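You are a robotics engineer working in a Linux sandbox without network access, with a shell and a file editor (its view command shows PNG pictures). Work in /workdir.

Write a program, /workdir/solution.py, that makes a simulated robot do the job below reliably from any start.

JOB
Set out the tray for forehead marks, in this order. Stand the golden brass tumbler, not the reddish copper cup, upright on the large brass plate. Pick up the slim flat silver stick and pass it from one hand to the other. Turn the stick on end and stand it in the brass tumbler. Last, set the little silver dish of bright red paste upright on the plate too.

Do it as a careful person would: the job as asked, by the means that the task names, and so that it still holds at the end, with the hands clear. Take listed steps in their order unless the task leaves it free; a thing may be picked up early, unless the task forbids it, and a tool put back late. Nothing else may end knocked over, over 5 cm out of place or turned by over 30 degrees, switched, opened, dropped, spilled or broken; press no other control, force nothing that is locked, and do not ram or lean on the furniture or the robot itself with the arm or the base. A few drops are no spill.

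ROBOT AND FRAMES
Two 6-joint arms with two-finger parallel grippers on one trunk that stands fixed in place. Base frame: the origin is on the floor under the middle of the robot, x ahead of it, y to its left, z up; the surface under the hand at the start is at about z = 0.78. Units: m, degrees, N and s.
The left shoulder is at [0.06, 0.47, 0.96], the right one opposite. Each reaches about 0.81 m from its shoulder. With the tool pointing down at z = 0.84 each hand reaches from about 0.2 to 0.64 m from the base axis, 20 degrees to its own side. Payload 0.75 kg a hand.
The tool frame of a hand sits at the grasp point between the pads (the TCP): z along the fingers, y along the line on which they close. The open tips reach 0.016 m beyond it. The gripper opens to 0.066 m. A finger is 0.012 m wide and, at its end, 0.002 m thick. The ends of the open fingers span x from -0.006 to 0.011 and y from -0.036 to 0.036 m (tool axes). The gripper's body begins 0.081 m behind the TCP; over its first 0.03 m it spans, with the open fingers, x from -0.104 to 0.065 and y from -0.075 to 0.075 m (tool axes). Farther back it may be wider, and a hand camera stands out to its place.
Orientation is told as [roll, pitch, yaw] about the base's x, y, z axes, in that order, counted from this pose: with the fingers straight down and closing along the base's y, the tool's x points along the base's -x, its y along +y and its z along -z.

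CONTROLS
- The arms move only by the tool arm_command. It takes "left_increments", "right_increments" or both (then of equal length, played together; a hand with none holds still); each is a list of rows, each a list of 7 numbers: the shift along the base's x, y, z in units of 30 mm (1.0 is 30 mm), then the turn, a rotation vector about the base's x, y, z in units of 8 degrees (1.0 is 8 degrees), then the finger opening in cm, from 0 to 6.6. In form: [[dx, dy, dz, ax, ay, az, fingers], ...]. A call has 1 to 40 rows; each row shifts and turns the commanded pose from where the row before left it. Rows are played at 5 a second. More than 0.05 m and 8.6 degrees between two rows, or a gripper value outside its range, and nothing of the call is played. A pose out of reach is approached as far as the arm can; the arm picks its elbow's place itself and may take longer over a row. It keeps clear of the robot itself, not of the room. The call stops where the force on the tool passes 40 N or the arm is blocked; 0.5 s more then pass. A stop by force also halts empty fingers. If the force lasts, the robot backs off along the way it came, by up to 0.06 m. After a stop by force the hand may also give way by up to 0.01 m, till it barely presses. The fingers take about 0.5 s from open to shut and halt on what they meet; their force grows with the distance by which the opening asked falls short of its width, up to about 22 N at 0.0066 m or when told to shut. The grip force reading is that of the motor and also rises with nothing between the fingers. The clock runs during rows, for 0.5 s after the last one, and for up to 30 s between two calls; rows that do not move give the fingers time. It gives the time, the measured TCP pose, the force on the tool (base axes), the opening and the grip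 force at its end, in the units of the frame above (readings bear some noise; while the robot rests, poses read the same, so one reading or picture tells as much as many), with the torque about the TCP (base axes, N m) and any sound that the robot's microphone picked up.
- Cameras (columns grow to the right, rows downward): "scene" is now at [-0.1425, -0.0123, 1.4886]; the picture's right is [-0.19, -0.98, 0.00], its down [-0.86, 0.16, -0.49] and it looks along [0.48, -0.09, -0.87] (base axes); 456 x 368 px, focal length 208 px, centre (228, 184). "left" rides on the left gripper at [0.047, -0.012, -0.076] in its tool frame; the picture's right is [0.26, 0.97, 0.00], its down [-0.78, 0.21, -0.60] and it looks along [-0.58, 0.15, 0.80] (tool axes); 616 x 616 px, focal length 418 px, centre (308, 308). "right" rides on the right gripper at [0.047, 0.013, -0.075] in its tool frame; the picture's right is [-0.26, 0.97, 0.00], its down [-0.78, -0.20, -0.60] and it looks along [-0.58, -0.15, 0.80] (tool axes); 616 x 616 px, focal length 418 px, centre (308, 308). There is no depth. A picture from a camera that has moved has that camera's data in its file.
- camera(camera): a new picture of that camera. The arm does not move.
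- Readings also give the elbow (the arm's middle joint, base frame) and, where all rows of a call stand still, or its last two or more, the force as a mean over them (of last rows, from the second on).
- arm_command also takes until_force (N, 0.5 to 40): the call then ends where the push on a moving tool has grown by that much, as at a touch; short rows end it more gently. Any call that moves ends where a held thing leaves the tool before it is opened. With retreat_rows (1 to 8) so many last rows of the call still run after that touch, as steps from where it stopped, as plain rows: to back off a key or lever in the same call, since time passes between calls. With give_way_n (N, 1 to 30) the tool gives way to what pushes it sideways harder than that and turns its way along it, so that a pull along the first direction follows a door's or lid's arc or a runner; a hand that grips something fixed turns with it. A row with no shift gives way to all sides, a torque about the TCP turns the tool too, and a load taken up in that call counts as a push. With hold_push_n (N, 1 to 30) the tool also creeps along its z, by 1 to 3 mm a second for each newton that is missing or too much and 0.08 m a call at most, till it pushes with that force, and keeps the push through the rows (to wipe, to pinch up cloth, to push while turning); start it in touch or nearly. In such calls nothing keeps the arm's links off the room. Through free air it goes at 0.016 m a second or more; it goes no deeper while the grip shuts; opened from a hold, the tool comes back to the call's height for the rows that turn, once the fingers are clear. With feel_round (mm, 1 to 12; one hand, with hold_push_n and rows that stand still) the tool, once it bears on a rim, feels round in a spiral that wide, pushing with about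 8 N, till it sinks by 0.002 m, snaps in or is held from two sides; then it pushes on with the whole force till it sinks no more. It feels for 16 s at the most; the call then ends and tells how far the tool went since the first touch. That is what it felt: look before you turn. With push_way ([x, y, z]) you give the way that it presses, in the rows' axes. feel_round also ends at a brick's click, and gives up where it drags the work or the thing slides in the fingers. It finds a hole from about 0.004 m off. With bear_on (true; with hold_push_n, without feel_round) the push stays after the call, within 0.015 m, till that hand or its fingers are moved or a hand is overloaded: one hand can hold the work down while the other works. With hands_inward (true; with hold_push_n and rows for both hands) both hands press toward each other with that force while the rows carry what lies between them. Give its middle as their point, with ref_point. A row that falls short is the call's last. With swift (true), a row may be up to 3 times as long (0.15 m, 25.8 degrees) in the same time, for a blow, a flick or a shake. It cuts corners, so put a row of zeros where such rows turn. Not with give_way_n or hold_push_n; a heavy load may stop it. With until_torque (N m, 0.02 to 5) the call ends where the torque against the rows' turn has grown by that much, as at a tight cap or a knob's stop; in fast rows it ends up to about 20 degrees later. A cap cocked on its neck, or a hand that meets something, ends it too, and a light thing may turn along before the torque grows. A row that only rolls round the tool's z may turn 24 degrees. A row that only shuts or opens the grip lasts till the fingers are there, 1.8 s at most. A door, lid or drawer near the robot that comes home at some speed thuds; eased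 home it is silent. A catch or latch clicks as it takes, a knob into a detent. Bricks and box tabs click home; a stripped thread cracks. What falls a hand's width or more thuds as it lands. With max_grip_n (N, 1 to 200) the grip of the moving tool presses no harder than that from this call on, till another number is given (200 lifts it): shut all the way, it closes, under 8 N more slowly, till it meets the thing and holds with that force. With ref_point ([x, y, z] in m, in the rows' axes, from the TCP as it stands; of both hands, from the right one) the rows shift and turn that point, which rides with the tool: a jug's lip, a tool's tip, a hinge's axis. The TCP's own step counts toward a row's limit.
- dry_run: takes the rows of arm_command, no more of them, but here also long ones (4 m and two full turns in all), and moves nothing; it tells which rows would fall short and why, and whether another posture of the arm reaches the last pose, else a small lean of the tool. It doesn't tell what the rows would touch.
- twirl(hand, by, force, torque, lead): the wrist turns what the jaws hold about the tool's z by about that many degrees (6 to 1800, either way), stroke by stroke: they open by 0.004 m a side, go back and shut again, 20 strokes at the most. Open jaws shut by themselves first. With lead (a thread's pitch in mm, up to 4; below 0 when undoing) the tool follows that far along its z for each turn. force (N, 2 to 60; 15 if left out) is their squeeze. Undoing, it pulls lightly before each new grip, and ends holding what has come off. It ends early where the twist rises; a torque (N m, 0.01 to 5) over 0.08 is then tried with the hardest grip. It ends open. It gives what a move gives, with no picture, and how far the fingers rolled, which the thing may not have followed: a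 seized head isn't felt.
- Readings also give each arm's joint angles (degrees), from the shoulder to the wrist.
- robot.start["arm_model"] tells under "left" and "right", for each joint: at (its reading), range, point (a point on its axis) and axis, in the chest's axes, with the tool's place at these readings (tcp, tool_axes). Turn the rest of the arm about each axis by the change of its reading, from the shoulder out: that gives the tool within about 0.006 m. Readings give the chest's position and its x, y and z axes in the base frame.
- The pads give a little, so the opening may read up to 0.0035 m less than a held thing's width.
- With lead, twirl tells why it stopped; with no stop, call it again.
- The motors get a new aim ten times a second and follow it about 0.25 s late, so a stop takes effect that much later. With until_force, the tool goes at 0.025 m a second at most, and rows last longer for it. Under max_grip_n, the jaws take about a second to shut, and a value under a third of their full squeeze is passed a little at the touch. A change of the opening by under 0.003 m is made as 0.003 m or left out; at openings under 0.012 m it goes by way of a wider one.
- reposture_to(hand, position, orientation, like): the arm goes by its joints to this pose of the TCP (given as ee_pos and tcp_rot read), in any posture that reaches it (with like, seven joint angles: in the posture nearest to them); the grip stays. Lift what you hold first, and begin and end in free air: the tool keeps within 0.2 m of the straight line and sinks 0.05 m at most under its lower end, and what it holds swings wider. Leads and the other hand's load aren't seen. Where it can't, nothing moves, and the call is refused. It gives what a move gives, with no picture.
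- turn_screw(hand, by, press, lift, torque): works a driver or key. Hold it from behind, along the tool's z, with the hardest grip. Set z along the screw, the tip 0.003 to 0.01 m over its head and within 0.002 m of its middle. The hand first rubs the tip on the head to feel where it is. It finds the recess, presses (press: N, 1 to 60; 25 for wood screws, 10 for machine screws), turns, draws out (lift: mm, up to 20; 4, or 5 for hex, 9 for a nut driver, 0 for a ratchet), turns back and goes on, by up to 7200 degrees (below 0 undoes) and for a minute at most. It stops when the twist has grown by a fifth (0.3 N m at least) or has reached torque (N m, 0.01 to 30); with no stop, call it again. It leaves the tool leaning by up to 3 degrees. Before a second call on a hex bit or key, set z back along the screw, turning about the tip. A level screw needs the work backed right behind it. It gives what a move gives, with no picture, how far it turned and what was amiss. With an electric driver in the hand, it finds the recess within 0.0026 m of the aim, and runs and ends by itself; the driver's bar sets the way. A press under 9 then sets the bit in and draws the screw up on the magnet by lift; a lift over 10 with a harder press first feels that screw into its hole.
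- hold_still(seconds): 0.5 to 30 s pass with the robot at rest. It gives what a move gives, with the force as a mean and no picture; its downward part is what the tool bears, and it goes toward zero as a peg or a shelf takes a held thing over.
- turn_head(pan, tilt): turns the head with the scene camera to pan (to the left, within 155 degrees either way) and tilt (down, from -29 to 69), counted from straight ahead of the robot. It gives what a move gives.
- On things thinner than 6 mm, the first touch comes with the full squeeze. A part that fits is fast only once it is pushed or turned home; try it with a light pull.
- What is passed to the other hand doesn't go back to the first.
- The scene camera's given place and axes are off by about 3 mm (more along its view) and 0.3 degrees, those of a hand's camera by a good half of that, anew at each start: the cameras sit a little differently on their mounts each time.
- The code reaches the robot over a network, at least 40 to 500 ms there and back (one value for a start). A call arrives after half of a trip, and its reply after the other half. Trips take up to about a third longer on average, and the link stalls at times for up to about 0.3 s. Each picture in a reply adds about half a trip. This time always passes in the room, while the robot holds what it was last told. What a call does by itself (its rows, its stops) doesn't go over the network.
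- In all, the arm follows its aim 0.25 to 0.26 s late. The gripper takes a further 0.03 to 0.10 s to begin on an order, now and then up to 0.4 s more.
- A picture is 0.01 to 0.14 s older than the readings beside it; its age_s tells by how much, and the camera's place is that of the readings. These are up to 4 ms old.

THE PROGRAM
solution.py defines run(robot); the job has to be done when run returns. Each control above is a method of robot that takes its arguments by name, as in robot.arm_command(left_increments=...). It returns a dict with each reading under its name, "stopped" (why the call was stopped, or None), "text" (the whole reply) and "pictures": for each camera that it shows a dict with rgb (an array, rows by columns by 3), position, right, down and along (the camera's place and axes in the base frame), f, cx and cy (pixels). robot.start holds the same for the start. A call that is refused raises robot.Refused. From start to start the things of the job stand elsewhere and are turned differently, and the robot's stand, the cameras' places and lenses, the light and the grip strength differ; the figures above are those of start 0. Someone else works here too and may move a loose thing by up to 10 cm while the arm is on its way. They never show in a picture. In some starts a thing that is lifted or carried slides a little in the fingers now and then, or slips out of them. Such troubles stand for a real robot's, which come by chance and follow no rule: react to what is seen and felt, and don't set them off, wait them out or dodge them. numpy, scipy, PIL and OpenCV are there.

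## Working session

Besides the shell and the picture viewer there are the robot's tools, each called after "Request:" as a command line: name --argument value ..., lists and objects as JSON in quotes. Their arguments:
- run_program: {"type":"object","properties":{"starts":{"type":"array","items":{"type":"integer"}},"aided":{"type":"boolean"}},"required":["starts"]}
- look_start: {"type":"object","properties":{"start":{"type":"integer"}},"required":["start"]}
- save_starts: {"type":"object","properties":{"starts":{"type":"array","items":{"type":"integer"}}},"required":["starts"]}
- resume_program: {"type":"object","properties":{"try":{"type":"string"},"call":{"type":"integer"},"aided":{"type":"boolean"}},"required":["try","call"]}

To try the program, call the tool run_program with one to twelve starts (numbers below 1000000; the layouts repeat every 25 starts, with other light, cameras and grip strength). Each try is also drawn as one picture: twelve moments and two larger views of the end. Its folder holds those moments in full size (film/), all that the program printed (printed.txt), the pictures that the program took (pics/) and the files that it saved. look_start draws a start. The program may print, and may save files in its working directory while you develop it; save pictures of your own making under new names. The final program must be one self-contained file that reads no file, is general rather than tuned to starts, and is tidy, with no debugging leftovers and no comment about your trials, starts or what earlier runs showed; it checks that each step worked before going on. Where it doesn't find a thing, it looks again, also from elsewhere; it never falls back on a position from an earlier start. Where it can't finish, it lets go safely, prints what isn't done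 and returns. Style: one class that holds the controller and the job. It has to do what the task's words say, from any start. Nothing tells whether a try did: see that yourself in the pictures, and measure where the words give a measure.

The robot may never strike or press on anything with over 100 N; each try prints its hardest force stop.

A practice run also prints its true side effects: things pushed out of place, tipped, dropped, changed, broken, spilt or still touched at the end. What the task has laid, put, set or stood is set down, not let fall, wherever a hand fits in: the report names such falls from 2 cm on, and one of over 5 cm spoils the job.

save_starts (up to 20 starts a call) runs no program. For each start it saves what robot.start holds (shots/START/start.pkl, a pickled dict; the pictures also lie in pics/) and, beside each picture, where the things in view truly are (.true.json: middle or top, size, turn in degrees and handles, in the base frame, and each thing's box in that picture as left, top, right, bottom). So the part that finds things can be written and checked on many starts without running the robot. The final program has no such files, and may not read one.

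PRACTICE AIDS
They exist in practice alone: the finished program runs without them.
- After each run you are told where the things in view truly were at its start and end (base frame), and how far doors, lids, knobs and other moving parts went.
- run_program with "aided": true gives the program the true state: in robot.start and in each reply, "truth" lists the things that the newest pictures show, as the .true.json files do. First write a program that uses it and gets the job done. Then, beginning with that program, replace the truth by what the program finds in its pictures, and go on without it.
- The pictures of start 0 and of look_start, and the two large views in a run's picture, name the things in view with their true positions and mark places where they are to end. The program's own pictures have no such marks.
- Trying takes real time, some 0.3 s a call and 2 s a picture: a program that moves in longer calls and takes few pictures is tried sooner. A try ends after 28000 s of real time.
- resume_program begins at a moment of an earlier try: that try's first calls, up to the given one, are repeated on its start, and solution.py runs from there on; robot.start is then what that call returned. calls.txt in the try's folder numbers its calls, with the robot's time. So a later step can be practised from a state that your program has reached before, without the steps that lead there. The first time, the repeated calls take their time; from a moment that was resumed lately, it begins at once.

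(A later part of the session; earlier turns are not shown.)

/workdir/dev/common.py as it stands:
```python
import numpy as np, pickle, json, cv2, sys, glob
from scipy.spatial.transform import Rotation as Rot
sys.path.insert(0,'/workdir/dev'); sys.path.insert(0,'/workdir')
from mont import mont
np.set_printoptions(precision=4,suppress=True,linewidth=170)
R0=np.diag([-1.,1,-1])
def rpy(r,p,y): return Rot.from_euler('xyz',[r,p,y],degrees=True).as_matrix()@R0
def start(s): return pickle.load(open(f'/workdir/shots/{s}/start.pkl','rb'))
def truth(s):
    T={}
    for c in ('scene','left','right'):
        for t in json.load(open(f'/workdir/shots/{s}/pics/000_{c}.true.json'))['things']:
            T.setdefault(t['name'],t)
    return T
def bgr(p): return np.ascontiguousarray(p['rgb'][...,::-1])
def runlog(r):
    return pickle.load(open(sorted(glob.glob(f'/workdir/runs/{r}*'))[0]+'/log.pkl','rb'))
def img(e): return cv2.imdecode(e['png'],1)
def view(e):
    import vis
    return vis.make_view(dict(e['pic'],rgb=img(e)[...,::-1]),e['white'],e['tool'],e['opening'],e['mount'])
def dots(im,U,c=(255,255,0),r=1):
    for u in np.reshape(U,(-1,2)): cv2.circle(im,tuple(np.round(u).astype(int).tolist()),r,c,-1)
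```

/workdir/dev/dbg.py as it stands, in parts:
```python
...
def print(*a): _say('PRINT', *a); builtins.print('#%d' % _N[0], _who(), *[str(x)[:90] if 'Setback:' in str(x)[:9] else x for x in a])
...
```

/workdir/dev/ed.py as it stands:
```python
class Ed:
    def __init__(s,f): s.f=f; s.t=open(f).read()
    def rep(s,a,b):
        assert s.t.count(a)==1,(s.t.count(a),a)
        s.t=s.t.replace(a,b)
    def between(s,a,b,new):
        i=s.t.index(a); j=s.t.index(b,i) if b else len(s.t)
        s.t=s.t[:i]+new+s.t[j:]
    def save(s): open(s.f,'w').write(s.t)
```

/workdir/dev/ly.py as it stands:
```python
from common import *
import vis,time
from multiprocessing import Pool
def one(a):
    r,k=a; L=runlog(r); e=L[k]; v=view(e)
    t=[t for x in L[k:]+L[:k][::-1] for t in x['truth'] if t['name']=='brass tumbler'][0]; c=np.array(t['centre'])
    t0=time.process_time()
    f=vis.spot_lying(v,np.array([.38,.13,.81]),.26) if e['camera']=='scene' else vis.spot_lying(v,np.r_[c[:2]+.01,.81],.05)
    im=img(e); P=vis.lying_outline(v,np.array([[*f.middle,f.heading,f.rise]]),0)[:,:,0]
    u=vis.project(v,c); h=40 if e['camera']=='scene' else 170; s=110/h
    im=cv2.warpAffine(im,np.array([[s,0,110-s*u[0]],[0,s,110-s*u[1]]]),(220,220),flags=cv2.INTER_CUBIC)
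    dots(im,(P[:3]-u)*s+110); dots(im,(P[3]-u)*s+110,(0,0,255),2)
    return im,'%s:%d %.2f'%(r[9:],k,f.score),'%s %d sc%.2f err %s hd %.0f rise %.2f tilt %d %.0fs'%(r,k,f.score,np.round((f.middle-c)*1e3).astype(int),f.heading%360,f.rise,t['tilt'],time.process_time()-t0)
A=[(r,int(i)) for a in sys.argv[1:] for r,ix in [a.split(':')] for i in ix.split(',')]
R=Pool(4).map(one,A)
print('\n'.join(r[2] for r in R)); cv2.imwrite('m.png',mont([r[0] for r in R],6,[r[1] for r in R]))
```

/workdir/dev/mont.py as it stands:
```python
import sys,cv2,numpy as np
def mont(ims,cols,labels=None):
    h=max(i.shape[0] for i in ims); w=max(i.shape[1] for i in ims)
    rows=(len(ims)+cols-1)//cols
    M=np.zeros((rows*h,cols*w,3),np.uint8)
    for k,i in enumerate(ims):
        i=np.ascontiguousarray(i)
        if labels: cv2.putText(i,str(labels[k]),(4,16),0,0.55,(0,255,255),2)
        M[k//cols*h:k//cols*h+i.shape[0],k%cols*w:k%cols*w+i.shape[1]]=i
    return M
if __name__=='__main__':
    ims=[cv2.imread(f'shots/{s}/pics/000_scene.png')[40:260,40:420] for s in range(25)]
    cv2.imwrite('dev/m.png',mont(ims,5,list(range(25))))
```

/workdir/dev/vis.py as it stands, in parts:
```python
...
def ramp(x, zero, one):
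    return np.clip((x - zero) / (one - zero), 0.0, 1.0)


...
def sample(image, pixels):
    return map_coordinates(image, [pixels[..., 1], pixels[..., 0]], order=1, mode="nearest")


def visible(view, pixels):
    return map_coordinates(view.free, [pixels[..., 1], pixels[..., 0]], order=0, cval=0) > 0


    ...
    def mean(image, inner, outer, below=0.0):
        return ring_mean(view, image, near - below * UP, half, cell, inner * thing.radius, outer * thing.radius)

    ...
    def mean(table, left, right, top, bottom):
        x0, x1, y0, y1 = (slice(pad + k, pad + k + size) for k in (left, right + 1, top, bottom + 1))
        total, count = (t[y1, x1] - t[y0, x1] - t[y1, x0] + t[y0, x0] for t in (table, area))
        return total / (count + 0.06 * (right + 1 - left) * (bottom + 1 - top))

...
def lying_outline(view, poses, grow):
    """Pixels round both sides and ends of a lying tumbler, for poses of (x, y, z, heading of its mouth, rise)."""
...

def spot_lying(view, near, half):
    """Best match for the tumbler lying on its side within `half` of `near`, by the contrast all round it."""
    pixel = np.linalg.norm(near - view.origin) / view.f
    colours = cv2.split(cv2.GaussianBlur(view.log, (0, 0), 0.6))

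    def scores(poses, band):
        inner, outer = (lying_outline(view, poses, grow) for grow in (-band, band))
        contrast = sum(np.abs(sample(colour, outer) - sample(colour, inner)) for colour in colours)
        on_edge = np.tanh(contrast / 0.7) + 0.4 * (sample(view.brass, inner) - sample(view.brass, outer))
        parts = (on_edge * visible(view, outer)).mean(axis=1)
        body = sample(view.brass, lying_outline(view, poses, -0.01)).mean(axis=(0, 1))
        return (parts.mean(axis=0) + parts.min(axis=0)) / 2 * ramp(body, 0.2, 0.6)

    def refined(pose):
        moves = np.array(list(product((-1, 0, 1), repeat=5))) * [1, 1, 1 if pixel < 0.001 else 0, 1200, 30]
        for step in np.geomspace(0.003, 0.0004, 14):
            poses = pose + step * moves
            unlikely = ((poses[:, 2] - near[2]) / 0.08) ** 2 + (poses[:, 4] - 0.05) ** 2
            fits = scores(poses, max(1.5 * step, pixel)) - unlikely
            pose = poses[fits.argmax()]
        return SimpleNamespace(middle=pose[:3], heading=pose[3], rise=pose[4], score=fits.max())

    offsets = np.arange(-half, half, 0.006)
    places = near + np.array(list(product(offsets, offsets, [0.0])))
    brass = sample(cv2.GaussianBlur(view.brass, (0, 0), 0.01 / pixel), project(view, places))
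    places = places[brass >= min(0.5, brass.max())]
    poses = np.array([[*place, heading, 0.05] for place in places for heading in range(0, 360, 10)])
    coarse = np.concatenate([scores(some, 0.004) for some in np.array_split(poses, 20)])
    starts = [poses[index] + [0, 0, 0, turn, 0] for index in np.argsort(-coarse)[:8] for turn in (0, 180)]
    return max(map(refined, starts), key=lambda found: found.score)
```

```bash
cd /workdir; for s in 3 11 18 21; do echo == $s; grep -A2 "PIC" runs/014_start$s/dbg.txt | grep -v "^#\|^--" | awk '/PIC/{printf "\n%s %s %s:",$2,$3,$4; next}{printf " %s",$0}' | sed 's/  */ /g; s/array//g' | cut -c1-190 | grep -v "plate\|_sab\|__init" | head -12; done; grep -h SHORT runs/014*/dbg.txt | head -3 | cut -c1-1200
```

```text
== 3

3 scene views<seek: spot_round tumbler ([0.3695 0.2047 0.872 ], 1.488) fit_round tumbler {centre=[0.3722 0.205 0.8712] support=0.771}
8 scene views<seek: spot_round tumbler ([0.2005 0.0805 0.872 ], 0.883) fit_round tumbler {centre=[0.1959 0.0757 0.8724] support=0.771}
9 left close_in<fetch: spot_round tumbler ([0.2163 0.1164 0.8724], 0.800) PRINT Setback: the tumbler is not where it was
11 scene views<seek: spot_round tumbler ([0.2005 0.0805 0.872 ], 0.891) fit_round tumbler {centre=[0.1963 0.0759 0.8723] support=0.750}
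12 left close_in<fetch: spot_round tumbler ([0.2167 0.1167 0.8723], 0.794) PRINT Setback: the tumbler is not where it was
14 scene views<seek: spot_round tumbler ([0.2005 0.0805 0.872 ], 0.887) fit_round tumbler {centre=[0.196 0.0763 0.8723] support=0.708}
15 left close_in<fetch: spot_round tumbler ([0.2184 0.115 0.8723], 0.803) PRINT Setback: the tumbler is not where it was
16 scene run<run:
== 11

3 scene views<seek: spot_round tumbler ([0.2901 0.1212 0.872 ], 1.487) fit_round tumbler {centre=[0.2913 0.1247 0.8711] support=1.000}
9 scene views<seek: spot_round tumbler ([0.286 0.0215 0.872 ], 1.177) fit_round tumbler {centre=[0.2851 0.0172 0.872 ] support=0.656}
10 left close_in<fetch: spot_round tumbler ([0.2892 0.0416 0.872 ], 0.840) PRINT Setback: the tumbler is not where it was
12 scene views<seek: spot_round tumbler ([0.286 0.0195 0.872 ], 1.184) fit_round tumbler {centre=[0.2853 0.0173 0.872 ] support=0.667}
13 left close_in<fetch: spot_round tumbler ([0.2894 0.0417 0.872 ], 0.982) fit_round tumbler {centre=[0.3013 0.0368 0.8499] support=0.521}
14 left close_in<fetch: spot_round tumbler ([0.2973 0.0348 0.8499], 0.882) fit_round tumbler {centre=[0.2998 0.0321 0.8415] support=0.500}
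15 left close_in<fetch: spot_round tumbler ([0.3059 0.0321 0.8415], 1.173) fit_round tumbler {centre=[0.3093 0.0333 0.8398] support=0.708}
16 left close_in<fetch: spot_round tumbler ([0.3113 0.0272 0.8398], 0.951) fit_round tumbler {centre=[0.3127 0.0322 0.8424] support=0.677}
17 left close_in<fetch: spot_round tumbler ([0.3086 0.0282 0.8424], 1.038) fit_round tumbler {centre=[0.3052 0.0328 0.8481] support=0.646}
18 left close_in<fetch: spot_round tumbler ([0.3052 0.0349 0.8481], 1.067) fit_round tumbler {centre=[0.3024 0.036 0.8503] support=0.667}
20 scene views<seek: spot_round tumbler ([0.2819 0.0093 0.872 ], 1.193) fit_round tumbler {centre=[0.2811 0.0058 0.8718] support=0.583}
== 18

3 scene views<seek: spot_round tumbler ([0.4183 0.2963 0.872 ], 1.479) fit_round tumbler {centre=[0.4257 0.2965 0.8714] support=0.646}
9 scene views<seek: spot_round tumbler ([0.3613 0.0744 0.872 ], 0.759)
10 left look_around<views: spot_round tumbler ([0.4621 0.1206 0.872 ], 0.500)
11 left look_around<views: spot_round tumbler ([0.4642 0.1247 0.872 ], 0.872)
12 left look_around<views: spot_round tumbler ([0.3886 0.1002 0.872 ], 0.816)
13 left look_around<views: spot_round tumbler ([0.3909 0.0802 0.872 ], 0.918) fit_round tumbler {centre=[0.4026 0.0843 0.8504] support=0.719}
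14 left close_in<fetch: spot_round tumbler ([0.4108 0.0965 0.8504], 0.682) PRINT Setback: the tumbler is not where it was
16 scene views<seek: spot_round tumbler ([0.3613 0.0744 0.872 ], 0.725)
17 left look_around<views: spot_round tumbler ([0.4601 0.1206 0.872 ], 0.533)
18 left look_around<views: spot_round tumbler ([0.4663 0.1247 0.872 ], 0.737)
19 left look_around<views: spot_round tumbler ([0.3866 0.0982 0.872 ], 0.822)
== 21

3 scene views<seek: spot_round tumbler ([0.2799 0.2332 0.872 ], 1.484) fit_round tumbler {centre=[0.2775 0.235 0.8711] support=0.938}
8 scene views<seek: spot_round tumbler ([0.3023 0.0805 0.872 ], 0.452)
9 left look_around<views: spot_round tumbler ([0.342 0.1572 0.872 ], 1.003) fit_round tumbler {centre=[0.3349 0.1512 0.8768] support=0.458}
10 left look_around<views: spot_round tumbler ([0.3543 0.1532 0.872 ], 0.913) fit_round tumbler {centre=[0.3536 0.1489 0.8701] support=0.333}
11 left look_around<views: spot_round tumbler ([0.3336 0.1572 0.872 ], 0.893) fit_round tumbler {centre=[0.3364 0.1489 0.8698] support=0.385}
12 left look_around<views: spot_round tumbler ([0.3196 0.0883 0.872 ], 0.565)
13 left look_around<views: spot_round tumbler ([0.3278 0.1694 0.872 ], 1.327) fit_round tumbler {centre=[0.3331 0.1665 0.8645] support=0.344}
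14 left look_around<views: spot_round tumbler ([0.3641 0.0965 0.872 ], 0.493)
15 scene views<find_lying: spot_lying {middle=[0.5455 0.0514 0.81 ] heading=360.182 rise=-0.143 score=0.847}
16 left over_lying<right_tumbler: spot_lying {middle=[0.4995 0.0463 0.8111] heading=426.849 rise=0.044 score=0.286} PRINT Setback: the tumbler is not where it lay
18 scene views<seek: spot_round tumbler ([0.3023 0.0805 0.872 ], 0.444)
SHORT clock: 324.8 | left_ee_pos: [0.2627, 0.1374, 0.9899] | left_tcp_rot: [-6.7, -47.2, -48.4] | left_force: [-0.9, -1.7, -11.4] | left_torque: [-0.26, -0.21, -0.05] | left_grip_width: 0.0657 | left_grasp_force: 0.0 | left_joint angles: [59.3, -15.6, 0.0, 133.4, 174.7, -14.7, -167.5] | left_elbow: [0.0477, 0.4898, 1.2651] | left hand out of reach, approached as far as the arm can: row 5 (row 5: joint 4 at its end (1 is at the shoulder); short by 0.014 m and 6.0 degrees) | right_ee_pos: [0.2706, -0.2702, 1.0605] | right_tcp_rot: [0.3, 0.0, -0.1] | right_force: [0.0, -0.2, -0.1] | right_torque: [0.0, -0.02, 0.03] | right_grip_width: 0.066 | right_grasp_force: 0.0 | right_joint angles: [43.3, -13.2, 0.0, 104.2, 0.2, 88.8, 43.4] | right_elbow: [0.052, -0.477, 1.2659] | left joints allow a turn about the tool's z of: [10.0, -340.0] | chest position: [-0.0, -0.0001, 0.9599] | chest axes: [[1.0, 0.0, 0.0], [0.0, 1.0, 0.0], [0.0, 0.0, 1.0]] | head pan, tilt: [-10.8, 60.8]
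SHORT clock: 268.2 | left_ee_pos: [0.3274, 0.132, 0.9991] | left_tcp_rot: [-9.2, -41.1, -35.6] | left_force: [1.9, -1.8, -9.6] | left_torque: [-0.26, -0.22, -0.01] | left_grip_width: 0.0658 | left_grasp_force: 0.0 | left_joint angles: [52.7, -7.1, 0.0, 120.2, 174.8, -25.2, -162.6] | left_elbow: [0.073, 0.4529, 1.2648] | left hand out of reach, approached as far as the arm can: row 6 (row 6: joint 4 at its end (1 is at the shoulder); short by 0.02 m and 7.0 degrees) | right_ee_pos: [0.2716, -0.2703, 1.0597] | right_tcp_rot: [0.4, -0.1, -0.1] | right_force: [0.5, 0.2, 0.2] | right_torque: [-0.02, -0.02, -0.01] | right_grip_width: 0.0659 | right_grasp_force: 0.1 | right_joint angles: [43.2, -13.1, 0.0, 104.4, 0.3, 88.5, 43.2] | right_elbow: [0.053, -0.4768, 1.266] | left joints allow a turn about the tool's z of: [10.0, -330.0] | chest position: [0.0001, 0.0, 0.9599] | chest axes: [[1.0, 0.0, 0.0], [0.0, 1.0, 0.0], [0.0, 0.0, 1.0]] | head pan, tilt: [-5.3, 64.0]
SHORT clock: 214.5 | left_ee_pos: [0.4208, 0.0816, 0.8849] | left_tcp_rot: [-0.6, -56.6, -47.7] | left_force: [-2.2, 11.7, 2.9] | left_torque: [0.6, -0.39, -0.73] | left_grip_width: 0.0558 | left_grasp_force: 32.6 | left_joint angles: [46.5, 21.0, 0.0, 117.2, 173.7, 14.8, -174.6] | left_elbow: [0.1719, 0.352, 1.2189] | left hand out of reach, approached as far as the arm can: row 1 (row 1: joint 4, 6 at its end (1 is at the shoulder); short by 0.006 m and 1.0 degrees) | right_ee_pos: [0.2722, -0.2716, 1.0619] | right_tcp_rot: [0.6, 0.2, 0.0] | right_force: [1.3, 0.6, 0.3] | right_torque: [0.01, -0.03, 0.0] | right_grip_width: 0.066 | right_grasp_force: 0.0 | right_joint angles: [42.7, -13.2, 0.0, 103.9, 0.6, 89.0, 42.7] | right_elbow: [0.052, -0.477, 1.2659] | left joints allow a turn about the tool's z of: [0.0, -350.0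] | chest position: [-0.0001, 0.0, 0.9601] | chest axes: [[1.0, 0.0, 0.0], [0.0, 1.0, 0.0], [0.0, 0.0, 1.0]] | head pan, tilt: [9.9, 50.9]
```

```bash
cd /workdir/dev; python3 ly.py 014_start21:8,9,10,11,12,13 014_start18:9,10,11,12,13,14 014_start11:9,10,13,20,21 014_start3:8,9 | cut -c1-100; python3 - <<'E'
import re,glob,numpy as np
S=[]
for d in glob.glob('/workdir/runs/00[89]*'):
    if d.endswith('24'): continue
    S+=[(w,float(a),float(z),float(b)) for w,a,z,b in re.findall(r'PIC \d+ left (\w+).*\n.*spot_round tumbler .*, ([\d.]+)\)\n.*centre=\[ *\S+ +\S+ +([\d.]+) *\] support=([\d.]+)',open(d+'/dbg.txt').read())]
for w in set(s[0] for s in S):
    X=np.array([s[1:] for s in S if s[0]==w]); print(w,len(X),np.percentile(X,[0,2,10,50,100],axis=0).T.round(3).tolist())
E
```

```text
014_start21 8 sc0.83 err [180 -58 -15] hd 360 rise -0.13 tilt 66 2s
014_start21 9 sc0.38 err [  2  16 -17] hd 253 rise 0.13 tilt 66 1s
014_start21 10 sc0.42 err [ 3 17 -9] hd 261 rise -0.01 tilt 66 1s
014_start21 11 sc0.38 err [ 60  32 -17] hd 326 rise 0.09 tilt 66 1s
014_start21 12 sc0.60 err [ 8 12 -5] hd 98 rise 0.08 tilt 66 1s
014_start21 13 sc0.20 err [ -4   7 -14] hd 288 rise 0.02 tilt 66 1s
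014_start18 9 sc0.85 err [-225  -40  -13] hd 95 rise 0.01 tilt 70 2s
014_start18 10 sc0.36 err [ 33  36 -11] hd 157 rise -0.06 tilt 70 1s
014_start18 11 sc0.39 err [-44  -8 -16] hd 239 rise 0.16 tilt 70 1s
014_start18 12 sc0.40 err [ 50  25 -13] hd 338 rise 0.01 tilt 70 1s
014_start18 13 sc0.65 err [29  1 -8] hd 66 rise 0.04 tilt 70 1s
014_start18 14 sc0.31 err [ -7   9 -15] hd 226 rise 0.06 tilt 70 1s
014_start11 9 sc0.93 err [  7   0 -12] hd 148 rise 0.05 tilt 71 1s
014_start11 10 sc0.54 err [ -4   6 -19] hd 157 rise 0.09 tilt 71 1s
014_start11 13 sc0.57 err [ -3   5 -20] hd 159 rise 0.03 tilt 71 1s
014_start11 20 sc0.97 err [  6  -2 -11] hd 164 rise 0.12 tilt 72 1s
014_start11 21 sc0.53 err [ -5   4 -13] hd 170 rise 0.20 tilt 72 1s
014_start3 8 sc0.85 err [-61   8  -2] hd 230 rise 0.07 tilt 88 1s
014_start3 9 sc0.44 err [-35  34  -4] hd 226 rise -0.05 tilt 88 1s
```

View /workdir/dev/m.png

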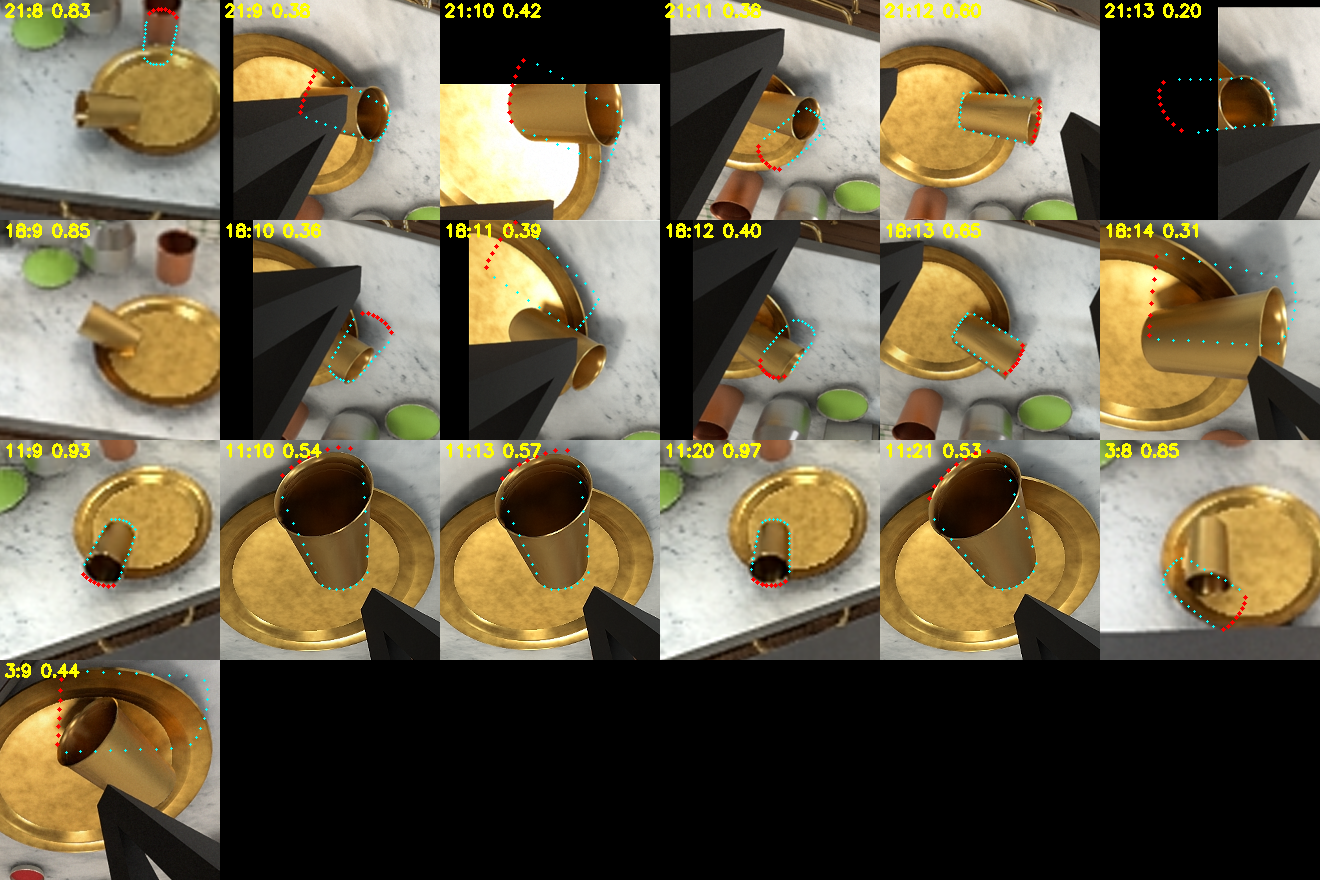

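```bash
cd /workdir/dev; python3 - <<'E'
import re,glob,numpy as np
S=[]
for d in glob.glob('/workdir/runs/00[89]*'):
    if d.endswith('24'): continue
    S+=[(w,float(a),float(z),float(b)) for w,a,z,b in re.findall(r'PIC \d+ left (\w+).*\n.*spot_round tumbler .*, ([\d.]+)\)\n.*centre=\[ *\S+ +\S+ +([\d.]+) *\].* support=([\d.]+)',open(d+'/dbg.txt').read())]
for w in set(s[0] for s in S):
    X=np.array([s[1:] for s in S if s[0]==w]); print(w,len(X),np.percentile(X,[0,2,10,50,100],axis=0).T.round(3).tolist())
E
python3 - <<'E'
from ed import Ed
v=Ed('vis.py')
v.rep('''            unlikely = ((poses[:, 2] - near[2]) / 0.08) ** 2 + (poses[:, 4] - 0.05) ** 2
''','''            slope = np.abs(poses[:, 4] - 0.05)
            unlikely = ((poses[:, 2] - near[2] - 0.04 * slope) / 0.06) ** 2 + 0.2 * slope
''')
v.rep("[1, 1, 1 if pixel < 0.001 else 0, 1200, 30]","[1, 1, 1, 1200, 30]")
v.rep('''    poses = np.array([[*place, heading, 0.05] for place in places for heading in range(0, 360, 10)])
    coarse = np.concatenate([scores(some, 0.004) for some in np.array_split(poses, 20)])
    starts = [poses[index] + [0, 0, 0, turn, 0] for index in np.argsort(-coarse)[:8] for turn in (0, 180)]
''','''    rests = [(0.0, 0.0, lift, heading, rise) for heading in range(0, 360, 10)
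             for lift, rise in ((0.0, 0.05), (0.014, 0.38), (0.01, -0.2))]
    poses = np.pad(places, ((0, 0), (0, 2)))[:, None] + rests
    coarse = np.array([scores(some, 0.004) for some in poses])
    best = np.argsort(-coarse.max(axis=1))[:8]
    starts = [poses[index, coarse[index].argmax()] + [0, 0, 0, turn, 0] for index in best for turn in (0, 180)]
''')
v.save()
E
cat > lya.py <<'E'
# best lying match over the look_around views of a run
from common import *
import vis,time,re
from multiprocessing import Pool
SP=((0.34, 0.2), (0.45, 0.2), (0.24, 0.2), (0.34, 0.07), (0.34, 0.32), (0.47, 0.07))
def one(a):
    r,k,j=a; L=runlog(r); e=L[k]; v=view(e)
    t=[t for x in L[k:]+L[:k][::-1] for t in x['truth'] if t['name']=='brass tumbler'][0]; c=np.array(t['centre'])
    t0=time.process_time(); f=vis.spot_lying(v,np.r_[SP[j],.81],.2)
    return r,f.score,np.linalg.norm((f.middle-c)[:2])*1e3,f.heading%360,f.rise,t['tilt'],time.process_time()-t0
A=[]
for pat in sys.argv[1:]:
  for d in sorted(glob.glob('/workdir/runs/'+pat)):
    ix=re.findall(r'PIC (\d+) left look_around',open(d+'/dbg.txt').read())[:6]
    if len(ix) and len(ix)==6 and int(ix[-1])-int(ix[0])==5 or '011' in d: A+=[(d.split('/')[-1],int(k),j) for j,k in enumerate(ix)]
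R=Pool(4).map(one,A)
for r in dict.fromkeys(x[0] for x in R):
    X=[x for x in R if x[0]==r]; b=max(X,key=lambda x:x[1])
    print(r.ljust(12),'t%d'%b[5],'best %.2f e%.0f h%.0f r%.2f |'%b[1:5],*['%.2f/%.0f'%x[1:3] for x in X],'%.0fs'%max(x[6] for x in X))
E
python3 lya.py "01[1234]*" 009_start24
```

```text
close_in 83 [[0.854, 1.107, 1.475, 1.494, 1.5], [0.869, 0.871, 0.873, 0.876, 0.885], [0.281, 0.506, 0.885, 0.948, 1.0]]
stick_in_tumbler 19 [[1.35, 1.366, 1.409, 1.487, 1.498], [0.879, 0.879, 0.879, 0.882, 0.886], [0.781, 0.815, 0.883, 0.948, 1.0]]
011_start0   t0 best 0.57 e50 h6 r0.24 | 0.50/43 0.50/46 0.57/50 0.28/187 2s
011_start1   t88 best 0.79 e12 h104 r0.10 | 0.43/60 0.79/12 0.46/70 0.61/11 2s
011_start10  t0 best 0.60 e156 h268 r-0.01 | 0.53/55 0.29/76 0.60/156 0.54/42 2s
011_start12  t88 best 0.58 e213 h276 r-0.00 | 0.46/89 0.37/61 0.58/213 0.46/96 2s
011_start16  t70 best 0.82 e17 h109 r0.28 | 0.30/30 0.66/14 0.62/185 0.82/17 2s
011_start19  t87 best 0.63 e13 h102 r0.02 | 0.47/46 0.37/61 0.41/68 0.63/13 2s
011_start4   t88 best 0.62 e174 h88 r-0.04 | 0.32/60 0.16/95 0.62/174 0.46/45 2s
011_start5   t0 best 0.59 e19 h28 r0.04 | 0.59/19 0.38/14 0.59/15 0.38/197 2s
011_start7   t88 best 0.55 e266 h90 r0.10 | 0.34/102 0.34/87 0.55/266 0.43/88 2s
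011_start8   t88 best 0.91 e14 h124 r0.06 | 0.38/57 0.26/70 0.49/211 0.91/14 2s
012_start0   t68 best 0.95 e28 h270 r0.43 | 0.60/21 0.41/3 0.33/30 0.95/28 0.30/25 0.49/25 2s
012_start12  t88 best 1.11 e20 h125 r-0.06 | 1.11/20 1.09/17 1.02/25 0.51/32 0.12/21 0.33/154 2s
012_start4   t88 best 0.61 e174 h271 r-0.06 | 0.35/48 0.33/56 0.61/174 0.53/43 0.14/249 0.41/71 2s
012_start7   t88 best 1.05 e23 h99 r-0.01 | 0.75/15 0.26/105 1.05/23 0.96/17 0.28/37 0.27/210 2s
012_start8   t88 best 0.66 e16 h103 r0.05 | 0.47/74 0.30/67 0.53/187 0.66/16 0.12/71 0.38/62 2s
013_start12  t88 best 1.11 e17 h126 r0.01 | 1.11/17 1.10/17 1.03/24 0.59/28 0.20/8 0.31/155 2s
013_start19  t88 best 1.12 e12 h101 r-0.09 | 1.08/18 0.27/247 1.10/20 0.46/31 1.12/12 0.32/212 2s
013_start4   t88 best 0.59 e198 h271 r-0.09 | 0.29/66 0.39/41 0.59/198 0.43/42 0.13/268 0.53/25 2s
013_start7   t88 best 1.18 e16 h110 r0.06 | 1.00/15 0.25/119 0.54/117 1.18/16 0.26/8 0.27/209 2s
014_start0   t88 best 1.00 e21 h169 r-0.02 | 0.33/37 0.25/188 1.00/21 0.99/21 0.23/16 0.31/179 2s
014_start21  t66 best 0.72 e14 h112 r0.50 | 0.37/16 0.42/17 0.51/157 0.72/14 0.19/12 0.32/28 2s
014_start4   t70 best 0.81 e20 h105 r0.27 | 0.29/59 0.71/15 0.60/168 0.81/20 0.14/213 0.35/25 2s
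014_start9   t88 best 0.93 e16 h346 r0.03 | 0.90/17 0.93/16 0.67/273 0.90/15 0.41/227 0.33/11 3s
009_start24  t87 best 0.88 e3 h312 r0.06 | 0.33/9 0.31/27 0.87/18 0.75/11 0.14/143 0.88/3 2s
```

```bash
cd /workdir/dev; cat > lyv.py <<'E'
from common import *
import vis,re
from multiprocessing import Pool
SP=((0.34, 0.2), (0.45, 0.2), (0.24, 0.2), (0.34, 0.07), (0.34, 0.32), (0.47, 0.07))
def one(a):
    r,j=a.split(':'); j=int(j); k=int(re.findall(r'PIC (\d+) left look_around',open('/workdir/runs/'+r+'/dbg.txt').read())[j]); e=runlog(r)[k]; v=view(e)
    f=vis.spot_lying(v,np.r_[SP[j],.81],.2); im=img(e); P=vis.lying_outline(v,np.array([[*f.middle,f.heading,f.rise]]),0)[:,:,0]
    dots(im,P[:3],(255,0,0),2); dots(im,P[3],(0,0,255),2)
    return im[:330,60:500],'%s %.2f'%(a,f.score)
R=Pool(4).map(one,sys.argv[1:]); cv2.imwrite('m.png',mont([r[0] for r in R],3,[r[1] for r in R]))
E
python3 lyv.py 011_start12:2 011_start4:2 011_start7:2 011_start12:3 011_start4:3 011_start7:3 012_start4:3 013_start4:3 014_start9:2
```

```text
(no output)
```

View /workdir/dev/m.png

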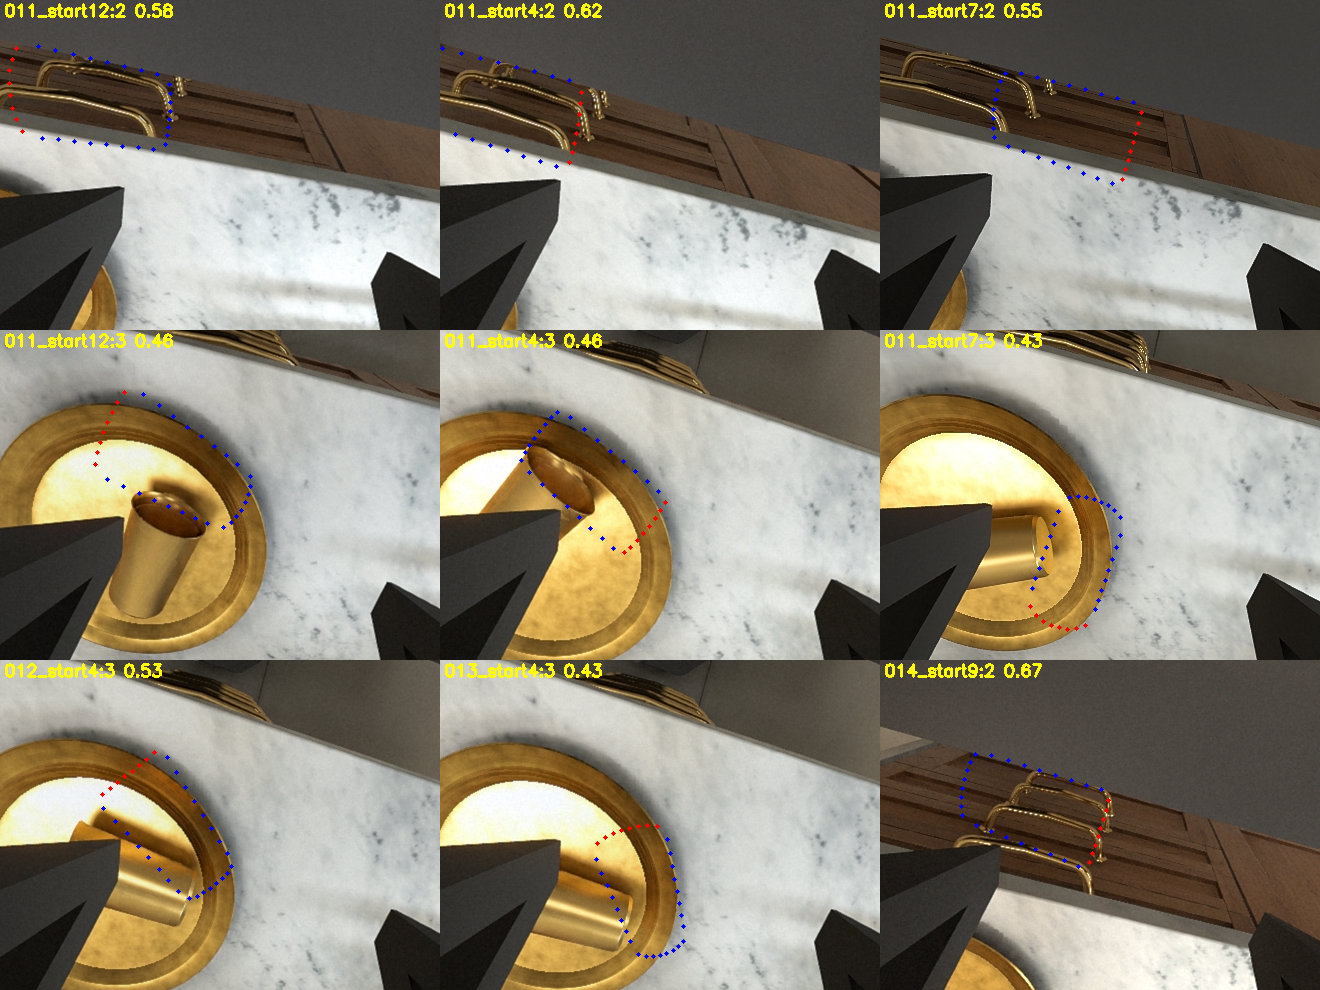

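```bash
cd /workdir/dev; python3 - <<'E'
from ed import Ed
v=Ed('vis.py')
v.between("    def scores(poses, band):","    def refined(pose):",'''    shiny = view.brass * ramp(view.rgb[..., 0], 0.25, 0.4)

    def scores(poses, band):
        inner, outer, core = (lying_outline(view, poses, grow) for grow in (-band, band, -0.011))
        contrast = sum(np.abs(sample(colour, outer) - sample(colour, inner)) for colour in colours)
        parts = (np.tanh(contrast / PA[0]) * visible(view, outer)).mean(axis=1)
        free = (sample(view.brass, inner) - sample(view.brass, outer)).mean(axis=1)
        uneven = np.abs(np.diff(sample(colours[1], np.concatenate([inner[::2], core[::2]])), axis=1)).mean(axis=(0, 1))
        outline = (parts.mean(axis=0) + parts.min(axis=0)) / 2 + PA[1] * np.maximum(free.min(axis=0), 0) + PA[2] * free.mean(axis=0)
        return (outline - PA[3] * uneven) * ramp(sample(shiny, core).mean(axis=(0, 1)), 0.2, 0.6)

''')
v.rep("def spot_lying(","PA=[0.7,0.4,0,0]\ndef spot_lying(")
v.rep('''    colours = cv2.split(cv2.GaussianBlur(view.log, (0, 0), 0.6))

    shiny''','''    colours = cv2.split(cv2.GaussianBlur(view.log, (0, 0), 0.6))
    shiny''')
v.rep("cv2.GaussianBlur(view.brass, (0, 0), 0.01 / pixel)","cv2.GaussianBlur(shiny, (0, 0), 0.01 / pixel)")
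v.save()
E
cat > lyb.py <<'E'
from common import *
import vis,re
from multiprocessing import Pool
A=[(f'011_start{s}',k) for s in (1,4,7,8,12,16,19) for k in (-2,-1)]+[('011_start12',-3)]+[('012_start4',k) for k in (16,17,20)]+[('012_start8',k) for k in (16,26,27)]+[('014_start11',10),('014_start11',21),('014_start3',9),('014_start18',13),('014_start18',14),('014_start21',12)]
N=[('011_start12',-4),('011_start4',-4),('011_start7',-3),('013_start4',12),('014_start21',16)]
def one(a):
    (r,k),pa,neg=a; vis.PA[:]=pa; L=runlog(r); e=L[k]; v=view(e)
    t=[t for x in L[k:]+L[:k][::-1] for t in x['truth'] if t['name']=='brass tumbler'][0]; c=np.array(t['centre'])
    f=vis.spot_lying(v,np.r_[c[:2]+.01,.81],.22 if neg else .15)
    return f.score,np.linalg.norm((f.middle-c)[:2])*1e3
P=Pool(4)
for pa in eval(sys.argv[1]):
    R=P.map(one,[(a,pa,a in N) for a in A+N]); T=np.array(R[:len(A)])
    print(pa,'ok %d/%d'%((T[:,1]<28).sum(),len(T)),' '.join('%.0f%s'%(100*s,'' if e<28 else '!') for s,e in T),'| neg',' '.join('%.0f%s'%(100*s,'' if e<28 else '!') for s,e in R[len(A):]))
E
python3 lyb.py "[[.7,0,0,0],[.7,.4,0,0],[.7,.4,0,1],[.7,.4,0,2],[.4,.4,0,1],[.4,.4,0,2],[.25,.4,0,2]]"
```

```text
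[0.7, 0, 0, 0] ok 24/27 68 63 96 77 55 57 91 77 78 55 67 69 82 67 55! 49 61 64 35 66 63 41 72 46! 61! 50 63 | neg 48! 55! 43! 43 23!
[0.7, 0.4, 0, 0] ok 24/27 68 63 96 77 55 57 91 77 79 55 78 79 82 67 55! 49 61 64 35 66 63 41 72 47! 61! 50 63 | neg 48! 55! 43! 43! 24!
[0.7, 0.4, 0, 1] ok 23/27 61 59 92 74 52 51 86 75 71 60 62 71 76 60 47! 52 56 60 57 59 62 27! 50 25! 55! 31 57 | neg 37! 43! 33! 30 14!
[0.7, 0.4, 0, 2] ok 22/27 54 49 89 70 51 42 82 71 66 63 48 61 69 54 38! 48 52 57 55 51 52 16! 16! 20! 49! 20 52 | neg 29! 37! 25! 24! 8!
[0.4, 0.4, 0, 1] ok 22/27 74 72 94 85 65 66 92 82 82 82 77 72 85 76 60! 68 69 74 69 72 74 34! 38! 39! 73! 44 72 | neg 49! 61! 45! 47 24!
[0.4, 0.4, 0, 2] ok 22/27 67 62 91 80 60 60 88 81 75 75 58 73 79 70 45! 62 68 70 65 64 71 29! 30! 34! 68! 32 66 | neg 42! 54! 36! 37! 18!
[0.25, 0.4, 0, 2] ok 22/27 75 71 91 84 64 67 90 85 82 85 71 80 83 80 59! 74 73 78 63 82 82 39! 39! 46! 78! 43 74 | neg 51! 67! 51! 47! 28!
```

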